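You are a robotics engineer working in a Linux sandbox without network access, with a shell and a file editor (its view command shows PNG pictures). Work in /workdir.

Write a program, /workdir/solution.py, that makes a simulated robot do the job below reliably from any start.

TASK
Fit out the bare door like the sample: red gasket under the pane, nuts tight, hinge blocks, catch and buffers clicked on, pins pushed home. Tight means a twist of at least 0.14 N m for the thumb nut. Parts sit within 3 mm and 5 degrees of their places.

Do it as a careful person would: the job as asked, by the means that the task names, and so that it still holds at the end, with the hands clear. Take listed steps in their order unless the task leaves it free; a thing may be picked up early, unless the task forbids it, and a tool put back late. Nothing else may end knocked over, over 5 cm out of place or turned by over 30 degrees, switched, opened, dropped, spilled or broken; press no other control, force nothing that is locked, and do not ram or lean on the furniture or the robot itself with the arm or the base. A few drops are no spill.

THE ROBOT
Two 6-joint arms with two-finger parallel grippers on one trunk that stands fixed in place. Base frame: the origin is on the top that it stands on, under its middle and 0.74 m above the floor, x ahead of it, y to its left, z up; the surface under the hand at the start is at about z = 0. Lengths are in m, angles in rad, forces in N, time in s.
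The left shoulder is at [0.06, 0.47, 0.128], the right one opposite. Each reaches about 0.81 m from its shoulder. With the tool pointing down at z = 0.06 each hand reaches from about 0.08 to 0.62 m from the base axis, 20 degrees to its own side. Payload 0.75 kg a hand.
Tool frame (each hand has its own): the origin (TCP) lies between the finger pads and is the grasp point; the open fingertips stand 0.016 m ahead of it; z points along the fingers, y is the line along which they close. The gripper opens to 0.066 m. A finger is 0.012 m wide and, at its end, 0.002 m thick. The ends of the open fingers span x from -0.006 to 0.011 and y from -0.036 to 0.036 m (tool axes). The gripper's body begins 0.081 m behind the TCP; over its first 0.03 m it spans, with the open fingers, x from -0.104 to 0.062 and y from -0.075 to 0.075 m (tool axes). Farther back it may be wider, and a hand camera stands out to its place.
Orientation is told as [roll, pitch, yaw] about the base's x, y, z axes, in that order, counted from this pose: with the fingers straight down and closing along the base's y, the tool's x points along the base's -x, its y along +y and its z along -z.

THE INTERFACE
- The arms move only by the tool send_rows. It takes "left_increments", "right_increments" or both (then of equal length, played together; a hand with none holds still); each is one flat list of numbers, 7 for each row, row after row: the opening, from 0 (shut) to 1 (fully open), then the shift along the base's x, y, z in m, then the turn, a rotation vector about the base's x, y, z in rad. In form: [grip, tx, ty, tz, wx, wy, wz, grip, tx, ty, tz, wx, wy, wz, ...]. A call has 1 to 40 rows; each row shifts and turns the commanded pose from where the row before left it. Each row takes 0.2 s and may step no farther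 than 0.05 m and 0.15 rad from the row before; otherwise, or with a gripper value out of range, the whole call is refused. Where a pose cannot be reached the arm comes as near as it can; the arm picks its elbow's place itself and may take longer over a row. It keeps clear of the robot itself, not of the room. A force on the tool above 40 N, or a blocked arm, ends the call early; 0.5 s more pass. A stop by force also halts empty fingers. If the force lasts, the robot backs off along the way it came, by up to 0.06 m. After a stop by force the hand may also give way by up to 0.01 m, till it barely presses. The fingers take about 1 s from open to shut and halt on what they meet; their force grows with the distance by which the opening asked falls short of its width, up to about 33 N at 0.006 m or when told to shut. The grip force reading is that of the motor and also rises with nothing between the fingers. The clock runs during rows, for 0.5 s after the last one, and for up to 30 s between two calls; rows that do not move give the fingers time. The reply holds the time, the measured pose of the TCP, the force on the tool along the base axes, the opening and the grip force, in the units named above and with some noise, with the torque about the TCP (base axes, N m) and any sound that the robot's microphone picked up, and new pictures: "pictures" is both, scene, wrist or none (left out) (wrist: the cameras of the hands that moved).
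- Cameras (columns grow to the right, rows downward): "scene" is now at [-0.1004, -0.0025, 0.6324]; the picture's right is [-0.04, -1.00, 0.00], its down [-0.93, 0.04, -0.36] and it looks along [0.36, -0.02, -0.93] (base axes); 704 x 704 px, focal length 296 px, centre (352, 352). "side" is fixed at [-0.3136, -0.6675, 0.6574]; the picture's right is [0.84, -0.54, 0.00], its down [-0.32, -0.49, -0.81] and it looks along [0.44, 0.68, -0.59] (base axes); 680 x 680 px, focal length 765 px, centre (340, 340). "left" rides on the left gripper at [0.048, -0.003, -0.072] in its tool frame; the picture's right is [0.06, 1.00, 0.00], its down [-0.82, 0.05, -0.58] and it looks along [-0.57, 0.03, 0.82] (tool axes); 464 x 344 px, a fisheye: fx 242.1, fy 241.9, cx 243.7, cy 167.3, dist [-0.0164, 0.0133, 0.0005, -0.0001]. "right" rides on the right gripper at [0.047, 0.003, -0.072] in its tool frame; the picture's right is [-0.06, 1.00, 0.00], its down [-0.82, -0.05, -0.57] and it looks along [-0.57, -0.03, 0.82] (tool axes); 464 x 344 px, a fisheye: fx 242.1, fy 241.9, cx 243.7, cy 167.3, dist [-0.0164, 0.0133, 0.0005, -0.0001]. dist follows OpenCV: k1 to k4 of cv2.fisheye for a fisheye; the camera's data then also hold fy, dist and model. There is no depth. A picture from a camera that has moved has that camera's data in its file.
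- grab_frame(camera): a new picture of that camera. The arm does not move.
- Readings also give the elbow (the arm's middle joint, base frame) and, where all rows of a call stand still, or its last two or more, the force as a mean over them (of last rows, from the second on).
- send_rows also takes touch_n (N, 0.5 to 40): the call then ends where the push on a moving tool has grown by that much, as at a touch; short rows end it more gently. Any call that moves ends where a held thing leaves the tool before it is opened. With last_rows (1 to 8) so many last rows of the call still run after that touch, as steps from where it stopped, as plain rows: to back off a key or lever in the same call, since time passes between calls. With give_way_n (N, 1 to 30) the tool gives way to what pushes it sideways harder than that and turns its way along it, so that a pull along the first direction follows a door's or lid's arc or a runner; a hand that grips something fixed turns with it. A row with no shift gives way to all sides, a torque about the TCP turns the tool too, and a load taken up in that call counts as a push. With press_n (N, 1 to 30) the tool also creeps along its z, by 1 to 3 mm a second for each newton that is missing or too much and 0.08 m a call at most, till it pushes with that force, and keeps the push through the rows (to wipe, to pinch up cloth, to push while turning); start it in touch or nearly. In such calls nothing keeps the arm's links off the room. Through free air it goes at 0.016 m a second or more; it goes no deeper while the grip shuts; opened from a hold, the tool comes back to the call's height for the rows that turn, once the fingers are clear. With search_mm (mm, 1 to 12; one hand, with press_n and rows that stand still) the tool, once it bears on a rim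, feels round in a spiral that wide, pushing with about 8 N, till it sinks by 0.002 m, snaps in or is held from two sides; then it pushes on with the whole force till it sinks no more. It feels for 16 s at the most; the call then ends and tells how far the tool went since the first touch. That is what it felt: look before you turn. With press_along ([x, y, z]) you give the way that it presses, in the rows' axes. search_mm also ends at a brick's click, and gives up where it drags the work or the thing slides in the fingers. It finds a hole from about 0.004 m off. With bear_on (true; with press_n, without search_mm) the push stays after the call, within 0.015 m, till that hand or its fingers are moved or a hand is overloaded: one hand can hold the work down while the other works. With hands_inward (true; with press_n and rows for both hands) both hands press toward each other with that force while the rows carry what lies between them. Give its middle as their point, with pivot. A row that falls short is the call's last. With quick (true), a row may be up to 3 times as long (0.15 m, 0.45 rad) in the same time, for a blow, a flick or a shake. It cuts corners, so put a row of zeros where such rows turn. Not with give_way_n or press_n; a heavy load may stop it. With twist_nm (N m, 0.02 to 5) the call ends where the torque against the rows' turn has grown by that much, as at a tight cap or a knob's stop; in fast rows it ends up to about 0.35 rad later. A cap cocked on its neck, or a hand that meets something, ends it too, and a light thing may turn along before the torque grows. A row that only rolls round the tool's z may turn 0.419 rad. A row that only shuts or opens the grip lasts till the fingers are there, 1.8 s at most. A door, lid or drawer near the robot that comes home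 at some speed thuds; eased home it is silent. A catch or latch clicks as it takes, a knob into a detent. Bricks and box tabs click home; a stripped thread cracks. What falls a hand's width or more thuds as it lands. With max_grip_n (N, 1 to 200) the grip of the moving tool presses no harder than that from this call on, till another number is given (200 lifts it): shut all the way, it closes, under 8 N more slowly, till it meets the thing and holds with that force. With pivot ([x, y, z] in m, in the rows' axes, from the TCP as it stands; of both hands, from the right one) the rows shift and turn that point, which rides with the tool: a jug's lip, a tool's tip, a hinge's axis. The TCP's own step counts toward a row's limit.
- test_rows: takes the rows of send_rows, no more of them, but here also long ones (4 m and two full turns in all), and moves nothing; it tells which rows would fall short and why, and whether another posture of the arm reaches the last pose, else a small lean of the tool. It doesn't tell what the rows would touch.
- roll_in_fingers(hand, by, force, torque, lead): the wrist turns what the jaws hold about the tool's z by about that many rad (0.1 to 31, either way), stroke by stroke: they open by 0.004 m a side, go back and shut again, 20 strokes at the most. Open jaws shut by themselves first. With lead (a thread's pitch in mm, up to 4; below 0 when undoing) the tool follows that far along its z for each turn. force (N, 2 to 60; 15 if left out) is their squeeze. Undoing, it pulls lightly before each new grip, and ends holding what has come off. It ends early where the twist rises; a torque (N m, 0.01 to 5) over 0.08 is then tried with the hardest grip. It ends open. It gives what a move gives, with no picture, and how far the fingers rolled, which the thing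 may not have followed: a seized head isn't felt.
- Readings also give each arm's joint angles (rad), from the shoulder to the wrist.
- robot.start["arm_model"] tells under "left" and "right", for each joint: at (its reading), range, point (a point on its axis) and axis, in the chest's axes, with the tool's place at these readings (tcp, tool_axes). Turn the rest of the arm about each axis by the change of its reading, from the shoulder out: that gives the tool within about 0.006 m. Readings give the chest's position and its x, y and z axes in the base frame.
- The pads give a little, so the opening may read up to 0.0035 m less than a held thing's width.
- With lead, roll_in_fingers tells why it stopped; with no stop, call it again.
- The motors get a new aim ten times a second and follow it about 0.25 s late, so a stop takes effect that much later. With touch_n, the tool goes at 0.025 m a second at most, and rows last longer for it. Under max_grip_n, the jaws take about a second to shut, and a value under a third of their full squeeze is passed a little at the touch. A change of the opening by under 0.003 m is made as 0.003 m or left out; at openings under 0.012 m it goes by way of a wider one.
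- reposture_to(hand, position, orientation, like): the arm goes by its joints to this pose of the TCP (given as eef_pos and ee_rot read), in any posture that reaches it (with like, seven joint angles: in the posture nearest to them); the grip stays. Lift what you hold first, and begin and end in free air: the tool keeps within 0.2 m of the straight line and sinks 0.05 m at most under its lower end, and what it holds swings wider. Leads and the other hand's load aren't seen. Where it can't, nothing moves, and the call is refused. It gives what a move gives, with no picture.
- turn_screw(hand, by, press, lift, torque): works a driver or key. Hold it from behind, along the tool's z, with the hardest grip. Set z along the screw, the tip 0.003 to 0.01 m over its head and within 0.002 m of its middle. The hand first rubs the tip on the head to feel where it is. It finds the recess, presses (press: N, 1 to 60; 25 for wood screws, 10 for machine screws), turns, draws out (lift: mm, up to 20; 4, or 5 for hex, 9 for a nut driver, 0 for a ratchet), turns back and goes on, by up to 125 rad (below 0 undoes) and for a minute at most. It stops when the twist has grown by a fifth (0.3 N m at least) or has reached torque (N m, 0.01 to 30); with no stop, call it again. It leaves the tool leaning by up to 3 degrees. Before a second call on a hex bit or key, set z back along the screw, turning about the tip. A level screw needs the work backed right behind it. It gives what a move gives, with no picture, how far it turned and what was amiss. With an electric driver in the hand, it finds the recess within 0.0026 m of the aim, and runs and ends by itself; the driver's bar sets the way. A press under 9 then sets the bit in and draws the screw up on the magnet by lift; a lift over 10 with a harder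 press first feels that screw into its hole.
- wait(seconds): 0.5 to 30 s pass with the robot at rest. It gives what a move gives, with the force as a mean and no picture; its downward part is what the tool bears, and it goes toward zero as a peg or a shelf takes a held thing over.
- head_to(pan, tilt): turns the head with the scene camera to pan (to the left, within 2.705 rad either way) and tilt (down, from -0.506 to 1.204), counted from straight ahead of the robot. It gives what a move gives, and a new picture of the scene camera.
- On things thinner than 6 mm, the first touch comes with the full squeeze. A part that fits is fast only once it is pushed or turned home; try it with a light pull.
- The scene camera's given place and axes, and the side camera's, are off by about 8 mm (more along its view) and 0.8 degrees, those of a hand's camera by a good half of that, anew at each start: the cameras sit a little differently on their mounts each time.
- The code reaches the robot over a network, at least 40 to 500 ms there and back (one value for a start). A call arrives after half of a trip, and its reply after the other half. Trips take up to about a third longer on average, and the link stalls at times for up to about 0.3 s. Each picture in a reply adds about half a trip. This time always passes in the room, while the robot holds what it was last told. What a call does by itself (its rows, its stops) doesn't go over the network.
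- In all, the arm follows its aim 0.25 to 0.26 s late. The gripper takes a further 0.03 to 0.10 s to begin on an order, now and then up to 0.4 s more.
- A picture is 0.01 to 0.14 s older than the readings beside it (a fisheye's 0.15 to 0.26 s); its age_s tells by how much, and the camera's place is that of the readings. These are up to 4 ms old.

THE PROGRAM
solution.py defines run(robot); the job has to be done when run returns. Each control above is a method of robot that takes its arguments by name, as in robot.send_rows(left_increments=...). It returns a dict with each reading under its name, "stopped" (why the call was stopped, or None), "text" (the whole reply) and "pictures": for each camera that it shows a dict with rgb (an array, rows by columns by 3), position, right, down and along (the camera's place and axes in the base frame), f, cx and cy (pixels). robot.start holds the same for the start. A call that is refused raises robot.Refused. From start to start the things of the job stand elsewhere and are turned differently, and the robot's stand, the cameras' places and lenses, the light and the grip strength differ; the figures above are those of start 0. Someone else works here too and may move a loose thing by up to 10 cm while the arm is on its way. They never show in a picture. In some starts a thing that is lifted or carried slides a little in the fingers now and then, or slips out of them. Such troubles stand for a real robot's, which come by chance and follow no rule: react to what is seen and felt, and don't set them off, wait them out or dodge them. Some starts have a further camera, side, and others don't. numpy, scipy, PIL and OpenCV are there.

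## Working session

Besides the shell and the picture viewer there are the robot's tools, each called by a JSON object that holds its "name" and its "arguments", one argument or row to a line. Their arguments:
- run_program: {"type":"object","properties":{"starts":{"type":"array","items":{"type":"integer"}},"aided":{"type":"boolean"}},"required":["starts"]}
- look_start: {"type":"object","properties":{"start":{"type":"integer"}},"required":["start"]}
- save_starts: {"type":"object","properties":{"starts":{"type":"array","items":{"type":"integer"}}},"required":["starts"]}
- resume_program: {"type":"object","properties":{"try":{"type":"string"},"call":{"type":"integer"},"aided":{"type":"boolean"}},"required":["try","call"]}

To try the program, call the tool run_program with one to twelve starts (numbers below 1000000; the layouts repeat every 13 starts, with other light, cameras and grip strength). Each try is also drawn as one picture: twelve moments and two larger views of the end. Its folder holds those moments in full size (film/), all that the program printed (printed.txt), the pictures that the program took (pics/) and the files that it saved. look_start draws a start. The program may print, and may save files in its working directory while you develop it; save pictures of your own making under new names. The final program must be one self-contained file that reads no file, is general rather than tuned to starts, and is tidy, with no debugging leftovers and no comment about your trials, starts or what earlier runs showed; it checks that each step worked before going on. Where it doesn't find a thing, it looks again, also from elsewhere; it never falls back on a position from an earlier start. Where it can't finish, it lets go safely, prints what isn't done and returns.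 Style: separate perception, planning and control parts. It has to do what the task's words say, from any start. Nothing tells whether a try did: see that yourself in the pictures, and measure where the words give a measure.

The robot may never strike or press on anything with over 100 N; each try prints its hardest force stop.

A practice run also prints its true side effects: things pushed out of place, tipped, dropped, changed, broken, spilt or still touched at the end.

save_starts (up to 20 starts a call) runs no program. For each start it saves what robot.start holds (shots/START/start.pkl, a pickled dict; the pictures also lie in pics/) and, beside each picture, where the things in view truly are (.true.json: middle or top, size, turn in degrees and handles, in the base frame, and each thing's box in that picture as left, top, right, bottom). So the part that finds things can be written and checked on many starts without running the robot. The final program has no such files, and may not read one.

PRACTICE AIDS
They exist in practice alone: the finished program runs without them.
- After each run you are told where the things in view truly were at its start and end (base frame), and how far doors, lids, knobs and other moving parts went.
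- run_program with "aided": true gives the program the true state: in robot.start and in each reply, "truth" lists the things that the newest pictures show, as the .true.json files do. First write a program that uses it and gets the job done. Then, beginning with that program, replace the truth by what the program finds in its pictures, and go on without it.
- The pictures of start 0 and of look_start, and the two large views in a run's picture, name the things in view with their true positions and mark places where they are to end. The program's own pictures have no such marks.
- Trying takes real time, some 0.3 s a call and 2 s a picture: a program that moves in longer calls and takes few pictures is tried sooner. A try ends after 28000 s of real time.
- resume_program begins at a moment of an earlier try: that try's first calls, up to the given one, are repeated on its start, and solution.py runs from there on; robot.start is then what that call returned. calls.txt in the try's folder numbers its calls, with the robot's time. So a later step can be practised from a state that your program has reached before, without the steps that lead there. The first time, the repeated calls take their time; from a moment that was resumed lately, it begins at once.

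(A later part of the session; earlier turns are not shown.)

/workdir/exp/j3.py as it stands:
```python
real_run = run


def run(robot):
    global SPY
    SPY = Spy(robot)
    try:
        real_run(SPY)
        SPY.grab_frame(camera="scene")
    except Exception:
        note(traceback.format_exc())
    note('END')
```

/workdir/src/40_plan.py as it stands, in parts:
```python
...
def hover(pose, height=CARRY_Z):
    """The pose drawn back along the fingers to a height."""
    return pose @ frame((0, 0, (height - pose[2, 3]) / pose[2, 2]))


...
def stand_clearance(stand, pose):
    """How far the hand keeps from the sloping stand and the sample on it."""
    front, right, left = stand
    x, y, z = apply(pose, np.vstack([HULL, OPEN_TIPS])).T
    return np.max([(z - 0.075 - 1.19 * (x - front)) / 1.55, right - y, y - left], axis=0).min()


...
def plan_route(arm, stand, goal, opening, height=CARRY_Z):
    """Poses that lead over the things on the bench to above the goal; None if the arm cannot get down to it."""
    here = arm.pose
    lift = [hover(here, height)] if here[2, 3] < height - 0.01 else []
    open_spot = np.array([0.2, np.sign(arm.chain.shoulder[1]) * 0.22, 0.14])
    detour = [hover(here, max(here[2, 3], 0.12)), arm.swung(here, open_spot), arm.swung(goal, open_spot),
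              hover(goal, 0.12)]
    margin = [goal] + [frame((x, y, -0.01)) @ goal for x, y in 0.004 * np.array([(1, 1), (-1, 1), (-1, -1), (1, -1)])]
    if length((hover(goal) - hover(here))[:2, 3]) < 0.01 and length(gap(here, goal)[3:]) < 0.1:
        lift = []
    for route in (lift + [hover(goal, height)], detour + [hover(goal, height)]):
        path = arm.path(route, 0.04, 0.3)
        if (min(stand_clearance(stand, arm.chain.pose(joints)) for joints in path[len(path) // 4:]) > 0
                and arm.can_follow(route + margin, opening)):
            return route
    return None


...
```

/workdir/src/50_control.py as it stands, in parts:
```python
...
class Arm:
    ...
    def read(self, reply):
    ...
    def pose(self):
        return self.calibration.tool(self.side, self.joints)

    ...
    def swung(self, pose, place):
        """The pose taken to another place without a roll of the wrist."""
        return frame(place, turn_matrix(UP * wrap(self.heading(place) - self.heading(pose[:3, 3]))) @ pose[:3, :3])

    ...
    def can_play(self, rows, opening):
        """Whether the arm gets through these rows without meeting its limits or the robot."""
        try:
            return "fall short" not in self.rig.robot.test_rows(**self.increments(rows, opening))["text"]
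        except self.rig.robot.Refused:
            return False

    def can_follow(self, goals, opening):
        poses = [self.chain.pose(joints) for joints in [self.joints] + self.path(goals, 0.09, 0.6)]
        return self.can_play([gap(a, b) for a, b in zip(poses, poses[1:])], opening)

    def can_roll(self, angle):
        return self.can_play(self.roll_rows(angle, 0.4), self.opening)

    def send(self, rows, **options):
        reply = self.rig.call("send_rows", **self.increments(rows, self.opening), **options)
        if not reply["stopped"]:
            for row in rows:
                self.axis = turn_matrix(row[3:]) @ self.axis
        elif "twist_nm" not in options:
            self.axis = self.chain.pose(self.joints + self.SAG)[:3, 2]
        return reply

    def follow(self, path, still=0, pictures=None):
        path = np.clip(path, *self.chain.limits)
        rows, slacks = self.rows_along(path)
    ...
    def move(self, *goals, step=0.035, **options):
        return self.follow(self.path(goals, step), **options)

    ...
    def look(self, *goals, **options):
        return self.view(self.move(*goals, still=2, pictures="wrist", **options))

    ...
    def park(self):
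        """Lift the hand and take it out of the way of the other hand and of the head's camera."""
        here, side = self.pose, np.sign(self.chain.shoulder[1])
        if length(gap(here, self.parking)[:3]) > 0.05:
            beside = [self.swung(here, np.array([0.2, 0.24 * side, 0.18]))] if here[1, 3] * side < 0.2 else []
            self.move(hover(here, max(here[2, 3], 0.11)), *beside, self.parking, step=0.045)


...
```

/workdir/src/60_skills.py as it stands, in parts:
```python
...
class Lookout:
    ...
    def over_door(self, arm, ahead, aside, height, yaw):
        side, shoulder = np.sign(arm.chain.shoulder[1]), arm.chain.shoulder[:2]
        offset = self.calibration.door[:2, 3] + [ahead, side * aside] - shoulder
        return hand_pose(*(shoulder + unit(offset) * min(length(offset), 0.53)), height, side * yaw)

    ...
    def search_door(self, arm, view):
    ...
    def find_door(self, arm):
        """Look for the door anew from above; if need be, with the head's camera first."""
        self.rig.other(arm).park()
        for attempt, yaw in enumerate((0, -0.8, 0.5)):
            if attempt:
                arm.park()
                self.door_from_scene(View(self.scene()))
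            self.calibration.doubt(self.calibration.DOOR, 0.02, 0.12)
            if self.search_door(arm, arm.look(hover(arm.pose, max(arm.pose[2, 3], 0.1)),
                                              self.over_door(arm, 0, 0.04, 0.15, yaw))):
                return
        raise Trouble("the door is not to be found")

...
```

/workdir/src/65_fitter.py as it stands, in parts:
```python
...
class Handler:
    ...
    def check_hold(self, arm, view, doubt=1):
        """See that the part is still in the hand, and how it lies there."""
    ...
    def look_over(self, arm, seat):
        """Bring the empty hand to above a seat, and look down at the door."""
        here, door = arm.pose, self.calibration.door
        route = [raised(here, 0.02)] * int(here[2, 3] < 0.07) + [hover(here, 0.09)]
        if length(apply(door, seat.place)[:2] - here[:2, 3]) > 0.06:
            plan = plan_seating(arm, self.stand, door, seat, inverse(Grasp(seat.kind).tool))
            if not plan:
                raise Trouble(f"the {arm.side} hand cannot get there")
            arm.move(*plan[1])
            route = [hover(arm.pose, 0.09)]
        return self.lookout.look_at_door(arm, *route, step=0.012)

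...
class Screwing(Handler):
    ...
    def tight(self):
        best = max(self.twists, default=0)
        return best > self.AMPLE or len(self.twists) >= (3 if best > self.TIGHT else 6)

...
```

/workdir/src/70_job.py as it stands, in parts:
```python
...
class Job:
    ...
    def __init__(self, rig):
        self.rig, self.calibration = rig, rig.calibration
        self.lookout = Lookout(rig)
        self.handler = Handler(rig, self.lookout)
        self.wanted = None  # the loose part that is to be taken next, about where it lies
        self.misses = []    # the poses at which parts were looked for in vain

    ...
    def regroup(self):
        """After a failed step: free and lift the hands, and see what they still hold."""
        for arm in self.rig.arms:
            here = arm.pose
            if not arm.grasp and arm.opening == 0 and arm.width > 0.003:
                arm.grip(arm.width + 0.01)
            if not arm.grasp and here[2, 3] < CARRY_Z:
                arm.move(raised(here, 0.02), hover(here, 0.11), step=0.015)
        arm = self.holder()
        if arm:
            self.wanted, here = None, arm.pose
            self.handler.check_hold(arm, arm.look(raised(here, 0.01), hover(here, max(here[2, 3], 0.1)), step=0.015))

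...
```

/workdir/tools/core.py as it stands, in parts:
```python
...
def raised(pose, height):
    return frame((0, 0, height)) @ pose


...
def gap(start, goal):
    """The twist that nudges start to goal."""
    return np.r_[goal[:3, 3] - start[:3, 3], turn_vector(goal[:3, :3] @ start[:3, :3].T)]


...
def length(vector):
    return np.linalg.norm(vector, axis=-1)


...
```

```bash
cd /workdir && cp -r src old/src_012 && cat > /tmp/ed.py <<'EOF'
import re
def sub(f, a, b, n=1):
    p='/workdir/src/'+f; s=open(p).read()
    assert s.count(a)==n, (f, a, s.count(a))
    open(p,'w').write(s.replace(a,b))
EOF
cat > /tmp/e1.py <<'EOF'
import sys; sys.path.insert(0,'/tmp')
from ed import sub
sub('40_plan.py', '''    return np.max([(z - 0.075 - 1.19 * (x - front)) / 1.55, right - y, y - left], axis=0).min()
''','''    return np.max([(z - 0.075 - 1.19 * (x - front)) / 1.55, front - 0.02 - x, right - y, y - left], axis=0).min()
''')
sub('40_plan.py', '''    lift = [hover(here, height)] if here[2, 3] < height - 0.01 else []
    open_spot = np.array([0.2, np.sign(arm.chain.shoulder[1]) * 0.22, 0.14])
    detour = [hover(here, max(here[2, 3], 0.12)), arm.swung(here, open_spot), arm.swung(goal, open_spot),
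              hover(goal, 0.12)]
''','''    lift = [arm.lifted(height)] if here[2, 3] < height - 0.01 else []
    open_spot = np.array([0.2, np.sign(arm.chain.shoulder[1]) * 0.22, 0.14])
    detour = [arm.lifted(0.12), arm.swung(here, open_spot), arm.swung(goal, open_spot), hover(goal, 0.12)]
''')
sub('50_control.py', '''    def can_follow(self, goals, opening):
        poses = [self.chain.pose(joints) for joints in [self.joints] + self.path(goals, 0.09, 0.6)]
        return self.can_play([gap(a, b) for a, b in zip(poses, poses[1:])], opening)
''','''    def can_follow(self, goals, opening):
        for step in (0.04, 0.06, 0.1, 0.2):
            path = self.path(goals, step, 8 * step)
            if len(path) <= 40:
                break
        poses = [self.chain.pose(joints) for joints in [self.joints] + path]
        return self.can_play([gap(a, b) for a, b in zip(poses, poses[1:])], opening)

    def lifted(self, height):
        """The hand's pose at no less than a height: drawn back along its fingers or, for lack of room, straight up."""
        here = self.pose
        if here[2, 3] >= height:
            return here
        poses = [hover(here, height), raised(here, height - here[2, 3])]
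        if length(here[:2, 2]) < 0.1:
            return poses[0]
        return next((pose for pose in poses if self.can_follow([pose], self.opening)), here)
''')
sub('50_control.py', '''            self.move(hover(here, max(here[2, 3], 0.11)), *beside, self.parking, step=0.045)''',
'''            self.move(self.lifted(0.11), *beside, self.parking, step=0.045)''')
sub('60_skills.py', '''            if self.search_door(arm, arm.look(hover(arm.pose, max(arm.pose[2, 3], 0.1)),
                                              self.over_door(arm, 0, 0.04, 0.15, yaw))):''',
'''            if self.search_door(arm, arm.look(arm.lifted(0.1), self.over_door(arm, 0, 0.04, 0.15, yaw))):''')
sub('65_fitter.py', '''* int(here[2, 3] < 0.07) + [hover(here, 0.09)]''','''* int(here[2, 3] < 0.07) + [arm.lifted(0.09)]''')
sub('65_fitter.py', '''            route = [hover(arm.pose, 0.09)]''','''            route = [arm.lifted(0.09)]''')
sub('70_job.py', '''                arm.move(raised(here, 0.02), hover(here, 0.11), step=0.015)''','''                arm.move(raised(here, 0.02), arm.lifted(0.11), step=0.015)''')
sub('70_job.py', '''            self.wanted, here = None, arm.pose
            self.handler.check_hold(arm, arm.look(raised(here, 0.01), hover(here, max(here[2, 3], 0.1)), step=0.015))''',
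'''            self.wanted = None
            self.handler.check_hold(arm, arm.look(raised(arm.pose, 0.01), arm.lifted(0.1), step=0.015))''')
sub('65_fitter.py', '''(3 if best > self.TIGHT else 6)''','''(3 if best > 1.2 * self.TIGHT else 5)''')
EOF
python3 /tmp/e1.py && python3 tools/build.py exp/j3.py && cat tools/devtail.py && ./py tools/pics.py 012_27:5 -s 1.0 -c 1 2>&1 | tail -1; ls runs/012_start27 | head -20
```

```text
# ---------------------------------------------------------------- development only
import os, pickle, time, re, traceback
np.set_printoptions(precision=1, suppress=True, linewidth=200, floatmode='fixed', sign=' ')
START = int(re.search(r'start(\d+)', os.getcwd()).group(1)) if re.search(r'start(\d+)', os.getcwd()) else -1


class Spy:
    """Logs the calls."""
    def __init__(self, robot):
        self.inner, self.start, self.Refused = robot, robot.start, robot.Refused
        self.count, self.rig, self.t, self.truth, self.tag = 0, None, robot.start.get('t', 0), robot.start.get('truth'), ''
        self.file = open('log.pkl', 'wb'); self.notes = open('notes.txt', 'w')
        self.dump(dict(n=0, name='start', r=self.strip(robot.start)))

    def strip(self, r):
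        r = dict(r)
        r['pictures'] = {k: {a: b for a, b in v.items() if a != 'rgb'} for k, v in (r.get('pictures') or {}).items()}
        return r

    def dump(self, e):
        pickle.dump(e, self.file); self.file.flush()

    def note(self, *a):
        print('[%d %.0fs]' % (self.count, self.t), *a, file=self.notes, flush=True)

    def __getattr__(self, name):
        f = getattr(self.inner, name)
        def call(**kw):
            self.count += 1
            pre = None
            if self.rig:
                c = self.rig.calibration
                pre = dict(state=c.state.copy(), cov=c.covariance.astype(np.float64).copy(), window=c.window_open,
                           joints={s: a.joints.copy() for s, a in ((a.side, a) for a in self.rig.arms)},
                           slack={a.side: a.slack.copy() for a in self.rig.arms}, held={a.side: None if a.grasp is None else (a.grasp.kind.name, a.held.copy()) for a in self.rig.arms})
            try:
                r = f(**kw)
            except self.Refused as e:
                self.note('REFUSED', name, str(e)[:300]); raise
            self.t = r.get('t', self.t)
            if r.get('truth'): self.truth = r['truth']
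            self.dump(dict(n=self.count, name=name, kw=kw, r=self.strip(r), pre=pre, tag=self.tag))
            extra = [l for l in r.get('text', '').split('\n') if not re.match(r'(t:|left_|right_|left joints|right joints|chest|head pan|taken|every row|picture|stops so far)', l)]
            if r.get('stopped') or (extra and name != 'test_rows'):
                self.note('  >', name, 'STOP:' + str(r['stopped'])[:200] if r.get('stopped') else '', ' | '.join(extra)[:400])
            return r
        return call


SPY = None
def note(*a): SPY.note(*a)
def fs(f): return 'NONE' if not f else 'sur %.0f share %.2f %s' % (f.surprise, f.share, ' '.join('%d/%d' % x for x in zip(f.support, f.shown) if x[1] or x[0]))
ValueError: max() iterable argument is empty
calls.txt
film
film.png
log.pkl
notes.txt
pics
printed.txt
solution.py
```

View /workdir/start0/pics/000_side.png

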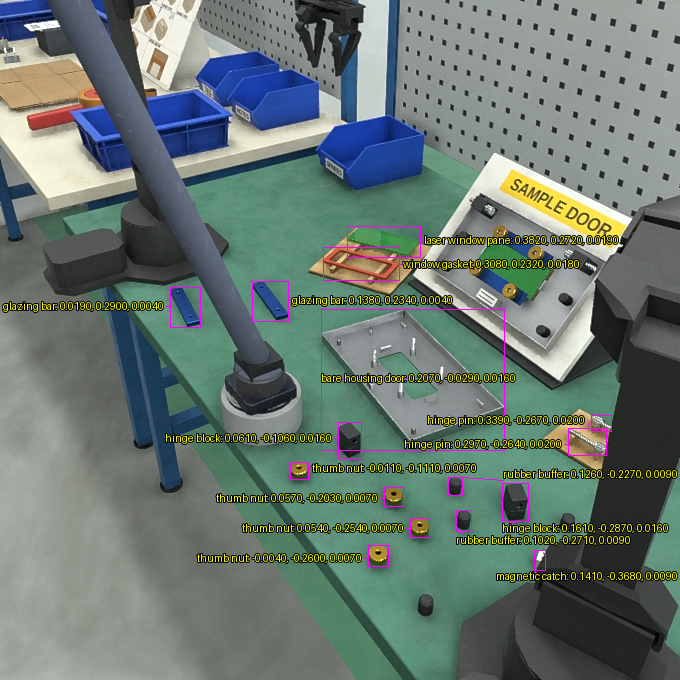

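{"name": "run_program", "arguments": {
  "starts": [29,30,31,32,38,40],
  "aided": true
}}

```text
start 29: the program ran to its end; ended at 180 s after 78 calls; force stops 0; side effects: none; picture: runs/013_start29/film.png
truly, at the start (base frame, m): bare housing door middle [0.185, 0.094, 0.016], turned -100.0 degrees; window gasket middle [0.264, 0.327, 0.018], turned -85.0 degrees; laser window pane middle [0.347, 0.334, 0.019], turned -85.0 degrees; glazing bar middle [0.012, 0.209, 0.004], turned -78.0 degrees; glazing bar middle [0.094, 0.311, 0.004], turned -113.0 degrees; hinge pin middle [0.355, -0.178, 0.02], turned 89.0 degrees; hinge pin middle [0.394, -0.192, 0.02], turned 77.0 degrees; thumb nut middle [-0.01, -0.096, 0.007], turned -108.0 degrees; thumb nut middle [0.047, -0.098, 0.007], turned -75.0 degrees; thumb nut middle [0.028, -0.145, 0.007], turned -57.0 degrees; thumb nut middle [0.059, -0.224, 0.007], turned -106.0 degrees; hinge block middle [0.261, -0.12, 0.016], turned -86.0 degrees; hinge block middle [0.102, -0.114, 0.016], turned -78.0 degrees; magnetic catch middle [0.153, -0.221, 0.009], turned -93.0 degrees; rubber buffer middle [0.139, -0.09, 0.009], turned -57.0 degrees; rubber buffer middle [0.082, -0.181, 0.009], turned -92.0 degrees
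truly, at the end (base frame, m): bare housing door middle [0.273, 0.337, 0.035], turned -38.0 degrees; window gasket middle [0.274, 0.337, 0.023], turned -38.0 degrees; laser window pane middle [0.346, 0.336, 0.019], turned -86.0 degrees; glazing bar middle [0.012, 0.209, 0.004], turned -78.0 degrees; glazing bar middle [0.094, 0.311, 0.004], turned -113.0 degrees; hinge pin middle [0.355, -0.178, 0.02], turned 89.0 degrees; hinge pin middle [0.394, -0.192, 0.02], turned 77.0 degrees; thumb nut middle [-0.01, -0.096, 0.007], turned -108.0 degrees; thumb nut middle [0.047, -0.098, 0.007], turned -75.0 degrees; thumb nut middle [0.028, -0.145, 0.007], turned -57.0 degrees; thumb nut middle [0.059, -0.224, 0.007], turned -106.0 degrees; hinge block middle [0.261, -0.12, 0.016], turned -86.0 degrees; hinge block middle [0.102, -0.114, 0.016], turned -78.0 degrees; magnetic catch middle [0.153, -0.221, 0.009], turned -93.0 degrees; rubber buffer middle [0.139, -0.09, 0.009], turned -57.0 degrees; rubber buffer middle [0.082, -0.181, 0.009], turned -92.0 degrees
The gasket at (0, 0) mm on the door: the door is not to be found.
The gasket at (0, 0) mm on the door: the door is not to be found.
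The gasket at (0, 0) mm on the door: the left hand cannot get there.
The gasket at (0, 0) mm on the door: the left hand cannot get there.
The gasket at (0, 0) mm on the door: the left hand cannot get there.
The gasket at (0, 0) mm on the door: the left hand cannot get there.
The gasket at (0, 0) mm on the door: the left hand cannot get there.
The gasket at (0, 0) mm on the door: the left hand cannot get there.
The gasket at (0, 0) mm on the door: the left hand cannot get there.
The gasket at (0, 0) mm on the door: the left hand cannot get there.
Stopped: the gasket at (0, 0) mm on the door could not be fitted.
Not done: gasket at (0, 0) mm on the door; pane at (0, 0) mm on the door; glazing bar at (0, 31) mm on the door; glazing bar at (0, -31) mm on the door; thumb nut at (36, 31) mm on the door; thumb nut at (36, -31) mm on the door; thumb nut at (-36, 31) mm on the door; thumb nut at (-36, -31) mm on the door; hinge block at (-98, 52) mm on the door; hinge block at (98, 52) mm on the door; catch at (0, -57) mm on the door; buffer at (104, 0) mm on the door; buffer at (104, -52) mm on the door; buffer at (-104, 0) mm on the door; buffer at (-104, -52) mm on the door; hinge pin at (-80, 52) mm on the door; hinge pin at (80, 52) mm on the door

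start 30: the program ran to its end; ended at 157 s after 70 calls; force stops 1, the hardest at 46 N; side effects: none; picture: runs/013_start30/film.png
truly, at the start (base frame, m): bare housing door middle [0.151, 0.055, 0.016], turned -98.0 degrees; window gasket middle [0.231, 0.344, 0.018], turned -115.0 degrees; laser window pane middle [0.307, 0.308, 0.019], turned -115.0 degrees; glazing bar middle [0.014, 0.3, 0.004], turned -120.0 degrees; glazing bar middle [0.092, 0.283, 0.004], turned -99.0 degrees; hinge pin middle [0.335, -0.18, 0.02], turned 64.0 degrees; hinge pin middle [0.364, -0.209, 0.02], turned 52.0 degrees; thumb nut middle [0.007, -0.105, 0.007], turned -89.0 degrees; thumb nut middle [0.053, -0.116, 0.007], turned -79.0 degrees; thumb nut middle [-0.002, -0.158, 0.007], turned -116.0 degrees; thumb nut middle [-0.007, -0.321, 0.007], turned -84.0 degrees; hinge block middle [0.293, -0.094, 0.016], turned -91.0 degrees; hinge block middle [0.191, -0.191, 0.016], turned -103.0 degrees; magnetic catch middle [0.149, -0.247, 0.009], turned -112.0 degrees; rubber buffer middle [0.033, -0.067, 0.009], turned -82.0 degrees; rubber buffer middle [0.076, -0.221, 0.009], turned -125.0 degrees
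truly, at the end (base frame, m): bare housing door middle [0.361, 0.042, 0.107], turned -53.0 degrees; window gasket middle [0.369, 0.041, 0.098], turned -53.0 degrees; laser window pane middle [0.307, 0.308, 0.019], turned -115.0 degrees; glazing bar middle [0.014, 0.3, 0.004], turned -120.0 degrees; glazing bar middle [0.092, 0.283, 0.004], turned -99.0 degrees; hinge pin middle [0.335, -0.18, 0.02], turned 64.0 degrees; hinge pin middle [0.364, -0.209, 0.02], turned 52.0 degrees; thumb nut middle [0.007, -0.105, 0.007], turned -89.0 degrees; thumb nut middle [0.053, -0.116, 0.007], turned -79.0 degrees; thumb nut middle [-0.002, -0.158, 0.007], turned -116.0 degrees; thumb nut middle [-0.007, -0.321, 0.007], turned -84.0 degrees; hinge block middle [0.293, -0.094, 0.016], turned -91.0 degrees; hinge block middle [0.191, -0.191, 0.016], turned -103.0 degrees; magnetic catch middle [0.149, -0.247, 0.009], turned -112.0 degrees; rubber buffer middle [0.033, -0.067, 0.009], turned -82.0 degrees; rubber buffer middle [0.076, -0.221, 0.009], turned -125.0 degrees
The gasket at (0, 0) mm on the door: the door is not to be found.
The gasket at (0, 0) mm on the door: the left hand was stopped: stopped in row 7 (left hand): the force on the tool passed its limit at 46 N (the readings are from after the stop); the commanded pose is now the measured one.
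The gasket at (0, 0) mm on the door: the left hand cannot get there.
The gasket at (0, 0) mm on the door: the left hand cannot get there.
The gasket at (0, 0) mm on the door: the left hand cannot get there.
The gasket at (0, 0) mm on the door: the left hand cannot get there.
The gasket at (0, 0) mm on the door: the left hand cannot get there.
The gasket at (0, 0) mm on the door: the left hand cannot get there.
The gasket at (0, 0) mm on the door: the left hand cannot get there.
The gasket at (0, 0) mm on the door: the left hand cannot get there.
Stopped: the gasket at (0, 0) mm on the door could not be fitted.
Not done: gasket at (0, 0) mm on the door; pane at (0, 0) mm on the door; glazing bar at (0, 31) mm on the door; glazing bar at (0, -31) mm on the door; thumb nut at (36, 31) mm on the door; thumb nut at (36, -31) mm on the door; thumb nut at (-36, 31) mm on the door; thumb nut at (-36, -31) mm on the door; hinge block at (-98, 52) mm on the door; hinge block at (98, 52) mm on the door; catch at (0, -57) mm on the door; buffer at (104, 0) mm on the door; buffer at (104, -52) mm on the door; buffer at (-104, 0) mm on the door; buffer at (-104, -52) mm on the door; hinge pin at (-80, 52) mm on the door; hinge pin at (80, 52) mm on the door

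start 31: the program ran to its end; ended at 310 s after 139 calls; force stops 0; side effects: door is still touched; door gasket is still touched; picture: runs/013_start31/film.png
truly, at the start (base frame, m): bare housing door middle [0.158, -0.026, 0.016], turned -102.0 degrees; window gasket middle [0.163, 0.233, 0.018], turned -89.0 degrees; laser window pane middle [0.247, 0.234, 0.019], turned -89.0 degrees; glazing bar middle [-0.01, 0.268, 0.004], turned -103.0 degrees; glazing bar middle [0.066, 0.194, 0.004], turned -116.0 degrees; hinge pin middle [0.239, -0.252, 0.02], turned 99.0 degrees; hinge pin middle [0.279, -0.259, 0.02], turned 87.0 degrees; thumb nut middle [0.027, -0.113, 0.007], turned -99.0 degrees; thumb nut middle [0.01, -0.215, 0.007], turned -74.0 degrees; thumb nut middle [0.046, -0.283, 0.007], turned -98.0 degrees; thumb nut middle [0.044, -0.34, 0.007], turned -54.0 degrees; hinge block middle [0.137, -0.194, 0.016], turned -62.0 degrees; hinge block middle [0.185, -0.303, 0.016], turned -100.0 degrees; magnetic catch middle [0.149, -0.367, 0.009], turned -80.0 degrees; rubber buffer middle [0.052, -0.194, 0.009], turned -73.0 degrees; rubber buffer middle [0.039, -0.149, 0.009], turned -84.0 degrees
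truly, at the end (base frame, m): bare housing door middle [0.296, 0.618, 0.195], turned 29.0 degrees; window gasket middle [0.296, 0.618, 0.183], turned 29.0 degrees; laser window pane middle [0.247, 0.234, 0.019], turned -89.0 degrees; glazing bar middle [-0.01, 0.268, 0.004], turned -103.0 degrees; glazing bar middle [0.066, 0.194, 0.004], turned -116.0 degrees; hinge pin middle [0.239, -0.252, 0.02], turned 99.0 degrees; hinge pin middle [0.279, -0.259, 0.02], turned 87.0 degrees; thumb nut middle [0.027, -0.113, 0.007], turned -99.0 degrees; thumb nut middle [0.01, -0.215, 0.007], turned -74.0 degrees; thumb nut middle [0.046, -0.283, 0.007], turned -98.0 degrees; thumb nut middle [0.044, -0.34, 0.007], turned -54.0 degrees; hinge block middle [0.137, -0.194, 0.016], turned -62.0 degrees; hinge block middle [0.185, -0.303, 0.016], turned -100.0 degrees; magnetic catch middle [0.149, -0.367, 0.009], turned -80.0 degrees; rubber buffer middle [0.052, -0.194, 0.009], turned -73.0 degrees; rubber buffer middle [0.039, -0.149, 0.009], turned -84.0 degrees
The gasket at (0, 0) mm on the door: the door is not to be found.
The gasket at (0, 0) mm on the door: the door is not to be found.
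The gasket at (0, 0) mm on the door: the door is not to be found.
The gasket at (0, 0) mm on the door: the door is not to be found.
The gasket at (0, 0) mm on the door: the door is not to be found.
The gasket at (0, 0) mm on the door: the door is not to be found.
The gasket at (0, 0) mm on the door: the door is not to be found.
The gasket at (0, 0) mm on the door: the door is not to be found.
The gasket at (0, 0) mm on the door: the door is not to be found.
The gasket at (0, 0) mm on the door: the door is not to be found.
Stopped: the gasket at (0, 0) mm on the door could not be fitted.
Not done: gasket at (0, 0) mm on the door; pane at (0, 0) mm on the door; glazing bar at (0, 31) mm on the door; glazing bar at (0, -31) mm on the door; thumb nut at (36, 31) mm on the door; thumb nut at (36, -31) mm on the door; thumb nut at (-36, 31) mm on the door; thumb nut at (-36, -31) mm on the door; hinge block at (-98, 52) mm on the door; hinge block at (98, 52) mm on the door; catch at (0, -57) mm on the door; buffer at (104, 0) mm on the door; buffer at (104, -52) mm on the door; buffer at (-104, 0) mm on the door; buffer at (-104, -52) mm on the door; hinge pin at (-80, 52) mm on the door; hinge pin at (80, 52) mm on the door

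start 32: the program ran to its end; ended at 1843 s after 1136 calls; force stops 0; side effects: none; picture: runs/013_start32/film.png
truly, at the start (base frame, m): bare housing door middle [0.199, 0.06, 0.016], turned -112.0 degrees; window gasket middle [0.289, 0.321, 0.018], turned -97.0 degrees; laser window pane middle [0.373, 0.311, 0.019], turned -97.0 degrees; glazing bar middle [0.007, 0.197, 0.004], turned -94.0 degrees; glazing bar middle [0.154, 0.271, 0.004], turned -101.0 degrees; hinge pin middle [0.349, -0.175, 0.02], turned 87.0 degrees; hinge pin middle [0.387, -0.191, 0.02], turned 75.0 degrees; thumb nut middle [-0.018, -0.175, 0.007], turned -96.0 degrees; thumb nut middle [0.052, -0.199, 0.007], turned -105.0 degrees; thumb nut middle [0.042, -0.257, 0.007], turned -116.0 degrees; thumb nut middle [-0.003, -0.351, 0.007], turned -76.0 degrees; hinge block middle [0.27, -0.173, 0.016], turned -120.0 degrees; hinge block middle [0.149, -0.12, 0.016], turned -125.0 degrees; magnetic catch middle [0.144, -0.255, 0.009], turned -77.0 degrees; rubber buffer middle [0.161, -0.181, 0.009], turned -102.0 degrees; rubber buffer middle [0.207, -0.184, 0.009], turned -120.0 degrees
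truly, at the end (base frame, m): bare housing door middle [0.194, 0.066, 0.016], turned -111.0 degrees; window gasket middle [0.194, 0.065, 0.004], turned 69.0 degrees; laser window pane middle [0.194, 0.065, 0.009], turned -111.0 degrees; glazing bar middle [0.165, 0.076, 0.016], turned -111.0 degrees; glazing bar middle [0.223, 0.054, 0.016], turned -111.0 degrees; hinge pin middle [0.278, 0.139, 0.026], turned -21.0 degrees; hinge pin middle [0.206, -0.046, 0.026], turned 158.0 degrees; thumb nut middle [0.152, 0.043, 0.027], turned 78.0 degrees; thumb nut middle [0.209, 0.021, 0.027], turned 20.0 degrees; thumb nut middle [0.236, 0.088, 0.027], turned 58.0 degrees; thumb nut middle [0.178, 0.11, 0.027], turned -167.0 degrees; hinge block middle [0.278, 0.138, 0.018], turned 69.0 degrees; hinge block middle [0.206, -0.045, 0.018], turned -112.0 degrees; magnetic catch middle [0.141, 0.086, 0.011], turned -111.0 degrees; rubber buffer middle [0.107, -0.012, 0.011], turned 174.0 degrees; rubber buffer middle [0.156, -0.031, 0.011], turned -7.0 degrees
The door is fitted out.

start 38: the program ran to its end; ended at 1719 s after 1238 calls; force stops 0; side effects: none; picture: runs/013_start38/film.png
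truly, at the start (base frame, m): bare housing door middle [0.198, 0.048, 0.016], turned -94.0 degrees; window gasket middle [0.261, 0.327, 0.018], turned -67.0 degrees; laser window pane middle [0.339, 0.36, 0.019], turned -67.0 degrees; glazing bar middle [0.127, 0.271, 0.004], turned -88.0 degrees; glazing bar middle [0.057, 0.183, 0.004], turned -72.0 degrees; hinge pin middle [0.234, -0.192, 0.02], turned 134.0 degrees; hinge pin middle [0.272, -0.176, 0.02], turned 122.0 degrees; thumb nut middle [0.081, -0.096, 0.007], turned -68.0 degrees; thumb nut middle [0.026, -0.106, 0.007], turned -104.0 degrees; thumb nut middle [0.036, -0.185, 0.007], turned -86.0 degrees; thumb nut middle [0.049, -0.336, 0.007], turned -88.0 degrees; hinge block middle [0.152, -0.194, 0.016], turned -103.0 degrees; hinge block middle [0.151, -0.24, 0.016], turned -102.0 degrees; magnetic catch middle [0.132, -0.361, 0.009], turned -71.0 degrees; rubber buffer middle [0.063, -0.058, 0.009], turned -107.0 degrees; rubber buffer middle [-0.006, -0.155, 0.009], turned -62.0 degrees
truly, at the end (base frame, m): bare housing door middle [0.189, 0.052, 0.016], turned -90.0 degrees; window gasket middle [0.189, 0.052, 0.004], turned -90.0 degrees; laser window pane middle [0.19, 0.052, 0.009], turned -90.0 degrees; glazing bar middle [0.22, 0.053, 0.016], turned -90.0 degrees; glazing bar middle [0.159, 0.052, 0.016], turned -91.0 degrees; hinge pin middle [0.234, -0.192, 0.02], turned 134.0 degrees; hinge pin middle [0.272, -0.176, 0.02], turned 122.0 degrees; thumb nut middle [0.159, 0.088, 0.027], turned 74.0 degrees; thumb nut middle [0.221, 0.088, 0.027], turned -10.0 degrees; thumb nut middle [0.158, 0.016, 0.027], turned 39.0 degrees; thumb nut middle [0.22, 0.016, 0.027], turned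 -127.0 degrees; hinge block middle [0.241, -0.046, 0.018], turned -90.0 degrees; hinge block middle [0.242, 0.15, 0.018], turned -90.0 degrees; magnetic catch middle [0.132, -0.361, 0.009], turned -71.0 degrees; rubber buffer middle [0.063, -0.058, 0.009], turned -107.0 degrees; rubber buffer middle [-0.006, -0.155, 0.009], turned -62.0 degrees
The thumb nut at (-36, 31) mm on the door: the right hand falls short.
The catch at (0, -57) mm on the door: the catch is out of the right hand's reach.
The catch at (0, -57) mm on the door: the catch is not where it was seen.
The catch at (0, -57) mm on the door: the catch is not where it was seen.
The catch at (0, -57) mm on the door: no loose catch is to be found.
The catch at (0, -57) mm on the door: no loose catch is to be found.
The catch at (0, -57) mm on the door: no loose catch is to be found.
The catch at (0, -57) mm on the door: no loose catch is to be found.
The catch at (0, -57) mm on the door: no loose catch is to be found.
The catch at (0, -57) mm on the door: no loose catch is to be found.
The catch at (0, -57) mm on the door: no loose catch is to be found.
Stopped: the catch at (0, -57) mm on the door could not be fitted.
Not done: catch at (0, -57) mm on the door; buffer at (104, 0) mm on the door; buffer at (104, -52) mm on the door; buffer at (-104, 0) mm on the door; buffer at (-104, -52) mm on the door; hinge pin at (-80, 52) mm on the door; hinge pin at (80, 52) mm on the door

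start 40: the program ran to its end; ended at 419 s after 172 calls; force stops 0; side effects: none; picture: runs/013_start40/film.png
truly, at the start (base frame, m): bare housing door middle [0.194, 0.075, 0.016], turned -111.0 degrees; window gasket middle [0.233, 0.345, 0.018], turned -91.0 degrees; laser window pane middle [0.317, 0.343, 0.019], turned -91.0 degrees; glazing bar middle [0.01, 0.279, 0.004], turned -107.0 degrees; glazing bar middle [0.124, 0.332, 0.004], turned -63.0 degrees; hinge pin middle [0.248, -0.2, 0.02], turned 70.0 degrees; hinge pin middle [0.28, -0.226, 0.02], turned 58.0 degrees; thumb nut middle [0.047, -0.167, 0.007], turned -96.0 degrees; thumb nut middle [0.049, -0.08, 0.007], turned -113.0 degrees; thumb nut middle [0.041, -0.209, 0.007], turned -115.0 degrees; thumb nut middle [0.028, -0.311, 0.007], turned -110.0 degrees; hinge block middle [0.236, -0.096, 0.016], turned -83.0 degrees; hinge block middle [0.153, -0.207, 0.016], turned -87.0 degrees; magnetic catch middle [0.149, -0.34, 0.009], turned -97.0 degrees; rubber buffer middle [0.105, -0.095, 0.009], turned -55.0 degrees; rubber buffer middle [0.091, -0.222, 0.009], turned -83.0 degrees
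truly, at the end (base frame, m): bare housing door middle [0.253, 0.008, 0.047], turned -49.0 degrees; window gasket middle [0.254, 0.005, 0.035], turned -49.0 degrees; laser window pane middle [0.317, 0.343, 0.019], turned -91.0 degrees; glazing bar middle [0.01, 0.279, 0.004], turned -107.0 degrees; glazing bar middle [0.124, 0.332, 0.004], turned -63.0 degrees; hinge pin middle [0.248, -0.2, 0.02], turned 70.0 degrees; hinge pin middle [0.28, -0.226, 0.02], turned 58.0 degrees; thumb nut middle [0.047, -0.167, 0.007], turned -96.0 degrees; thumb nut middle [0.049, -0.08, 0.007], turned -113.0 degrees; thumb nut middle [0.041, -0.209, 0.007], turned -115.0 degrees; thumb nut middle [0.028, -0.311, 0.007], turned -110.0 degrees; hinge block middle [0.236, -0.096, 0.016], turned -83.0 degrees; hinge block middle [0.153, -0.207, 0.016], turned -87.0 degrees; magnetic catch middle [0.149, -0.34, 0.009], turned -97.0 degrees; rubber buffer middle [0.105, -0.095, 0.009], turned -55.0 degrees; rubber buffer middle [0.091, -0.222, 0.009], turned -83.0 degrees
The gasket at (0, 0) mm on the door: it does not lie in its place.
The gasket at (0, 0) mm on the door: the gasket is not where it was seen.
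The gasket at (0, 0) mm on the door: the gasket is not where it was seen.
The gasket at (0, 0) mm on the door: the gasket is not where it was seen.
The gasket at (0, 0) mm on the door: the gasket is not where it was seen.
The gasket at (0, 0) mm on the door: the gasket is not where it was seen.
The gasket at (0, 0) mm on the door: the gasket is not where it was seen.
The gasket at (0, 0) mm on the door: the gasket is not where it was seen.
The gasket at (0, 0) mm on the door: no loose gasket is to be found.
The gasket at (0, 0) mm on the door: the gasket is not where it was seen.
Stopped: the gasket at (0, 0) mm on the door could not be fitted.
Not done: gasket at (0, 0) mm on the door; pane at (0, 0) mm on the door; glazing bar at (0, 31) mm on the door; glazing bar at (0, -31) mm on the door; thumb nut at (36, 31) mm on the door; thumb nut at (36, -31) mm on the door; thumb nut at (-36, 31) mm on the door; thumb nut at (-36, -31) mm on the door; hinge block at (-98, 52) mm on the door; hinge block at (98, 52) mm on the door; catch at (0, -57) mm on the door; buffer at (104, 0) mm on the door; buffer at (104, -52) mm on the door; buffer at (-104, 0) mm on the door; buffer at (-104, -52) mm on the door; hinge pin at (-80, 52) mm on the door; hinge pin at (80, 52) mm on the door
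```

```bash
cd /workdir; for s in 29 30 31 40 32 38; do echo == $s; grep -n -A14 "TAKE left gasket" runs/013_start$s/notes.txt | head -24 | cut -c1-220; grep OVERHANG runs/013_start$s/notes.txt; done
```

```text
== 29
26:[44 93s] TAKE left gasket [ 260.7  329.6   16.0]
27-[46 99s]   locate gasket wood sur 0 share 1.00 64/64 1/1 66/66 30/30 [-0.1  0.2  0.0  0.0  0.0 -9.9]
28-[47 99s]   grasp turn 180 lean 0.0 crowd 0.01 1
29-[48 101s]   locate gasket wood sur 2 share 1.00 62/62 64/64 30/30 [-0.4  0.2  0.0  0.0  0.0 -0.3]
30-[51 105s]   > send_rows STOP:stopped in row 1 (left hand): the held thing left the tool; the commanded pose is now the measured one stopped in row 1 (left hand): the held thing left the tool; the commanded pose is now
31-[51 105s]   gripped w 32.8 miss [ 1.5 -0.5  1.8 -2.0 -5.3  2.2] F [-1.6  0.2  2.3]
32-[52 107s]   held | sur 1 share 1.00 [ 0.4 -0.3  0.2 -5.0 -2.0 -7.4] | sur 1 share 0.99 [ 1.3 -0.2  0.8 -4.8  2.7 -8.1] w 32.8
33-[53 107s] PLACE left gasket at (0, 0) mm on the door
34-[55 112s]   door ok sur 0 share 1.00 4/4 50/50 46/46 [-0.3  0.0 -0.1 -0.7  0.9  0.9]
35-[55 112s]   held | sur 0 share 0.99 [-0.0  0.1 -0.1 -0.7  1.3 -0.7] | sur 0 share 0.99 [-1.3 -0.0 -1.0 -1.0 -3.4 -0.4] w 32.8
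36-[56 113s]   door ok sur 1 share 0.99 53/53 43/43 40/41 [-0.4  0.2 -0.1  0.1  0.1 -0.2]
37-[56 113s]   held | sur 2 share 0.99 [-0.1  0.0  0.2  0.5 -6.6  0.5] | sur 0 share 0.99 [-0.6  0.0  0.1  0.8 -9.6  0.7] w 32.8
38-[59 117s]   gasket at [ 0.8 -0.1  2.6] F [-1.3  3.4  5.8]
39-[61 125s]   door REJECTED NONE [ 0.0  0.0  0.0  0.0  0.0  0.0]
40-[61 125s]   search door 0.19 [ 60.0 -58.0   0.0   0.0   0.0   0.0]
[21 45s] OVERHANG right 1.9
[42 87s] OVERHANG left -1.1
== 30
25:[42 90s] TAKE left gasket [ 235.0  341.6   16.0]
26-[44 97s]   locate gasket wood sur 0 share 1.00 66/66 30/30 66/66 30/30 [-0.4  0.3  0.0  0.0  0.0 -3.9]
27-[45 97s]   grasp turn 180 lean 0.0 crowd 0.04 1
28-[46 99s]   locate gasket wood sur 1 share 1.00 63/63 65/65 30/30 [-0.1 -0.5  0.0  0.0  0.0  0.3]
29-[49 104s]   > send_rows STOP:stopped in row 1 (left hand): the held thing left the tool; the commanded pose is now the measured one stopped in row 1 (left hand): the held thing left the tool; the commanded pose is now
30-[49 104s]   gripped w 33.1 miss [ 0.5 -1.1  1.0 -6.3 -5.3 -9.8] F [-0.2 -0.2  1.8]
31-[50 105s]   held | sur 1 share 0.98 [ 0.5 -0.0  0.3 -4.1 -5.5 -5.9] | sur 1 share 0.99 [ 1.7 -0.1  1.3 -4.2 -0.6 -5.9] w 33.1
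32-[51 105s] PLACE left gasket at (0, 0) mm on the door
33-[53 111s]   door ok sur 1 share 0.79 24/52 49/51 43/43 [-0.4  0.4  0.2 -1.7  0.2  1.9]
34-[53 111s]   held | sur 0 share 0.99 [-0.1  0.0  0.1 -0.5 -1.5 -0.6] | sur 0 share 1.00 [ 0.4 -0.0  0.7 -1.1  0.4 -0.6] w 33.1
35-[54 112s]   door ok sur 1 share 0.99 53/53 44/45 40/41 [-0.2 -0.3 -0.5  0.5 -0.8 -1.7]
36-[54 112s]   held | sur 1 share 1.00 [-0.1  0.0  0.2 -1.5 -4.3  0.2] | sur 0 share 0.99 [ 1.1 -0.0  1.4 -1.9 -0.5  0.2] w 33.1
37-[57 116s]   gasket at [ 0.6  0.4  0.4] F [-0.6  2.2  1.1]
38-[59 124s]   door REJECTED NONE [ 0.0  0.0  0.0  0.0  0.0  0.0]
39-[59 124s]   search door 0.22 [ 52.0 -40.0   0.0   0.0   0.0   0.0]
[20 43s] OVERHANG right 1.4
[40 85s] OVERHANG left 0.2
== 31
24:[41 86s] TAKE left gasket [ 165.0  231.0   16.0]
25-[43 92s]   locate gasket wood sur 0 share 1.00 62/62 64/64 30/30 [-0.0  1.4 -0.0  0.0  0.0 -4.3]
26-[44 92s]   grasp turn 180 lean 0.0 crowd 0.00 1
27-[45 94s]   locate gasket wood sur 1 share 1.00 59/59 62/62 30/30 [-0.4  0.4 -0.0  0.0  0.0  0.4]
28-[48 99s]   gripped w 33.1 miss [-1.2 -1.3  1.1 -5.6  3.0 -7.4] F [-0.3  0.0  1.9]
29-[49 100s]   held | sur 1 share 0.99 [ 0.2 -0.2  0.1 -3.0  5.5  0.4] | sur 0 share 1.00 [ 1.0 -0.2  0.8 -2.8  8.7  0.2] w 33.0
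30-[50 100s] PLACE left gasket at (0, 0) mm on the door
31-[52 105s]   door ok sur 0 share 1.00 55/55 45/45 41/41 [-0.2  0.1  0.2  0.7 -0.0  0.3]
32-[52 105s]   held | sur 3 share 1.00 [-0.2  0.0  0.3  1.7 -4.5  0.4] | sur 0 share 1.00 [-1.2  0.0  0.0  2.2 -9.9  0.7] w 33.0
33-[53 107s]   door ok sur 1 share 0.99 54/55 41/41 37/37 [-0.2  0.0 -0.1 -0.9 -1.1  0.9]
34-[53 107s]   held | sur 4 share 0.99 [-0.2  0.0  0.3  1.4 -7.2  1.0] | sur 0 share 1.00 [ -0.6   0.0   0.4   1.4 -10.3   1.2] w 33.0
35-[56 111s]   gasket at [ 0.4 -0.3  1.6] F [ 0.3 -0.8  2.1]
36-[58 119s]   door REJECTED NONE [ 0.0  0.0  0.0  0.0  0.0  0.0]
37-[58 119s]   search door 0.18 [ 52.0 -30.0   0.0   0.0   0.0   0.0]
38-[58 119s]   door REJECTED sur 1 share 0.26 0/44 49/50 0/97 [ 0.0  0.0  0.0  0.0  0.0  0.0]
[20 39s] OVERHANG right 1.8
[39 80s] OVERHANG left -0.5
== 40
25:[42 91s] TAKE left gasket [ 232.5  346.2   16.0]
26-[44 97s]   locate gasket wood sur 1 share 1.00 60/60 62/62 30/30 [ 0.2  2.8 -0.0  0.0  0.0 -3.4]
27-[45 97s]   grasp turn 180 lean 0.0 crowd 0.04 1
28-[46 99s]   locate gasket wood sur 1 share 1.00 60/60 62/62 30/30 [-0.1 -1.0 -0.0  0.0  0.0  0.7]
29-[49 104s]   > send_rows STOP:stopped in row 1 (left hand): the held thing left the tool; the commanded pose is now the measured one stopped in row 1 (left hand): the held thing left the tool; the commanded pose is now
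30-[49 104s]   gripped w 33.1 miss [ 1.1 -0.6  1.3 -8.0 -6.5  1.5] F [ 0.6  0.8  1.1]
31-[50 105s]   held | sur 1 share 0.99 [ 0.2 -0.4 -0.1 -4.9  2.6 -2.8] | sur 1 share 0.99 [ 0.5 -0.4  0.1 -4.9  3.8 -2.8] w 33.1
32-[51 105s] PLACE left gasket at (0, 0) mm on the door
33-[53 110s]   door ok sur 2 share 0.75 20/54 44/44 39/40 [-0.6  0.1  0.2 -2.1  2.5  0.8]
34-[53 110s]   held | sur 1 share 1.01 [-0.0  0.0  0.0 -1.8 -3.5  0.7] | sur 0 share 0.99 [-0.6  0.0 -0.4 -2.0 -7.2  0.8] w 33.1
35-[54 112s]   door ok sur 1 share 1.00 56/56 40/40 36/36 [-0.2  0.2  0.1  0.5 -0.4  0.8]
36-[54 112s]   held | sur 1 share 1.01 [ 0.1  0.0 -0.1 -0.9 -3.4  0.5] | sur 0 share 1.00 [ 0.0  0.0 -0.3 -1.0 -4.5  0.5] w 33.1
37-[57 116s]   gasket at [ 0.2 -0.8  2.0] F [-0.2 -0.2  1.6]
38-[59 124s]   door REJECTED NONE [ 0.0  0.0  0.0  0.0  0.0  0.0]
39-[59 124s]   search door 0.17 [ 38.0 -60.0   0.0   0.0   0.0   0.0]
--
65:[85 208s] TAKE left gasket [ 238.2   22.3    2.0]
66-[87 213s]   locate gasket steel sur 0 share 0.34 54/62 0/65 0/30 [ -0.1  -0.1  -0.0   0.0   0.0 -50.3]
67-[89 216s] TROUBLE the gasket is not where it was seen
68-[93 227s]   locate gasket steel sur 2 share 0.56 66/68 18/30 2/2 0/66 24/30 [-1.8  0.0  0.0  0.0  0.0 16.5]
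69:[94 233s] TAKE left gasket [ 239.1   22.8    2.0]
70-[96 238s]   locate gasket steel sur 2 share 0.39 52/61 9/65 0/30 [  1.0   0.8   0.0   0.0   0.0 -49.2]
71-[98 241s] TROUBLE the gasket is not where it was seen
72-[102 252s]   locate gasket steel sur 2 share 0.56 66/68 17/30 2/2 0/66 25/30 [-1.6 -0.1  0.0  0.0  0.0  8.0]
[20 44s] OVERHANG right 1.3
[40 85s] OVERHANG left 0.0
== 32
26:[43 95s] TAKE left gasket [ 289.2  323.0   16.0]
27-[45 102s]   locate gasket wood sur 0 share 1.00 66/66 30/30 66/66 30/30 [ 0.2 -0.0  0.0  0.0  0.0 -7.1]
28-[46 102s]   grasp turn 180 lean 0.0 crowd 0.01 1
29-[47 104s]   locate gasket wood sur 1 share 1.00 65/65 11/11 66/66 30/30 [-0.4 -0.2  0.0  0.0  0.0 -1.2]
30-[50 108s]   > send_rows STOP:stopped in row 1 (left hand): the held thing left the tool; the commanded pose is now the measured one stopped in row 1 (left hand): the held thing left the tool; the commanded pose is now
31-[50 108s]   gripped w 32.8 miss [ 0.5 -0.4  0.5  7.0 -7.6 12.4] F [-0.3 -0.3  1.6]
32-[51 110s]   held | sur 1 share 0.99 [-0.7 -0.3 -0.5 -0.7  7.6  0.1] | sur 0 share 0.99 [-0.7 -0.3 -0.6 -0.7  7.5  0.0] w 32.8
33-[52 110s] PLACE left gasket at (0, 0) mm on the door
34-[54 115s]   door REJECTED sur 1 share 0.82 4/27 53/54 50/50 [ 0.0  0.0  0.0  0.0  0.0  0.0]
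35-[54 115s]   held | sur 2 share 0.99 [-0.0  0.0  0.2 -1.1 -5.2  1.0] | sur 0 share 1.00 [ 0.0  0.1  0.5 -1.0 -6.6  1.1] w 32.8
36-[55 120s]   search door 0.59 [  2.0   0.0   0.0   0.0   0.0  34.9]
37-[55 120s]   door ok sur 2 share 1.00 52/52 40/40 58/58 17/17 16/16 15/15 7/7 [ 0.4  0.7 -0.2 -1.3  1.9 32.5]
38-[57 124s]   door ok sur 2 share 0.99 3/4 50/50 54/54 [-0.5  0.7  0.8  0.6 -2.8  0.6]
39-[57 124s]   held | sur 2 share 1.00 [ 0.1  0.1  0.1 -1.6 -6.0  0.0] | sur 0 share 1.00 [ 0.1  0.1  0.4 -1.7 -7.3  0.1] w 32.8
40-[58 126s]   door ok sur 1 share 0.99 49/50 45/45 49/49 [ 0.0  0.1  0.3  1.6  0.4  0.3]
[21 47s] OVERHANG right -0.4
[41 89s] OVERHANG left -0.6
== 38
26:[44 94s] TAKE left gasket [ 260.6  330.1   16.0]
27-[46 99s]   locate gasket wood sur 0 share 1.00 66/66 30/30 66/66 30/30 [-0.5  0.6 -0.0  0.0  0.0  0.6]
28-[47 99s]   grasp turn 180 lean 0.0 crowd 0.03 1
29-[48 101s]   locate gasket wood sur 0 share 1.00 61/61 63/63 30/30 [-0.0 -0.5 -0.0  0.0  0.0 -0.7]
30-[54 109s]   gripped w 32.0 miss [-1.1  0.0 -3.5  7.4 21.4  7.6] F [ 2.5 -0.9  0.2]
31-[55 110s]   held | sur 2 share 0.99 [ 0.4 -0.6  0.4  5.8 -3.1  4.4] | sur 2 share 0.99 [ 1.6 -0.6  1.4  5.6  1.9  4.4] w 32.0
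32-[56 110s] PLACE left gasket at (0, 0) mm on the door
33-[58 116s]   door ok sur 1 share 1.00 53/53 50/50 44/44 [-0.4 -0.1  0.1  0.3  2.4  0.3]
34-[58 116s]   held | sur 1 share 1.00 [-0.0  0.0  0.1  2.8 -2.7  0.3] | sur 0 share 1.00 [ 0.4  0.1  0.4  3.3 -1.7  0.2] w 32.0
35-[59 118s]   door ok sur 0 share 0.99 52/52 46/46 40/41 [-0.2  0.0 -0.3 -0.3 -0.8 -0.2]
36-[59 118s]   held | sur 1 share 0.99 [-0.0  0.0  0.1  2.6 -2.0  0.4] | sur 0 share 1.00 [ 0.9  0.0  0.9  3.1  1.4  0.3] w 32.0
37-[62 122s]   gasket at [ 0.2  0.8  2.0] F [-0.3  2.3  1.2]
38-[64 126s]   door ok sur 0 share 1.00 69/69 62/62 56/56 [-0.3  0.2  0.2  0.7  0.4 -1.4]
39-[64 126s]   SEATED sur 0 share 0.97 64/64 58/62 30/30 [-0.1  0.0 -0.0 -6.9 12.1  0.6]
40-[64 126s] TAKE left pane [ 338.9  363.9   16.0]
[21 45s] OVERHANG right -1.6
[42 88s] OVERHANG left 1.1
```

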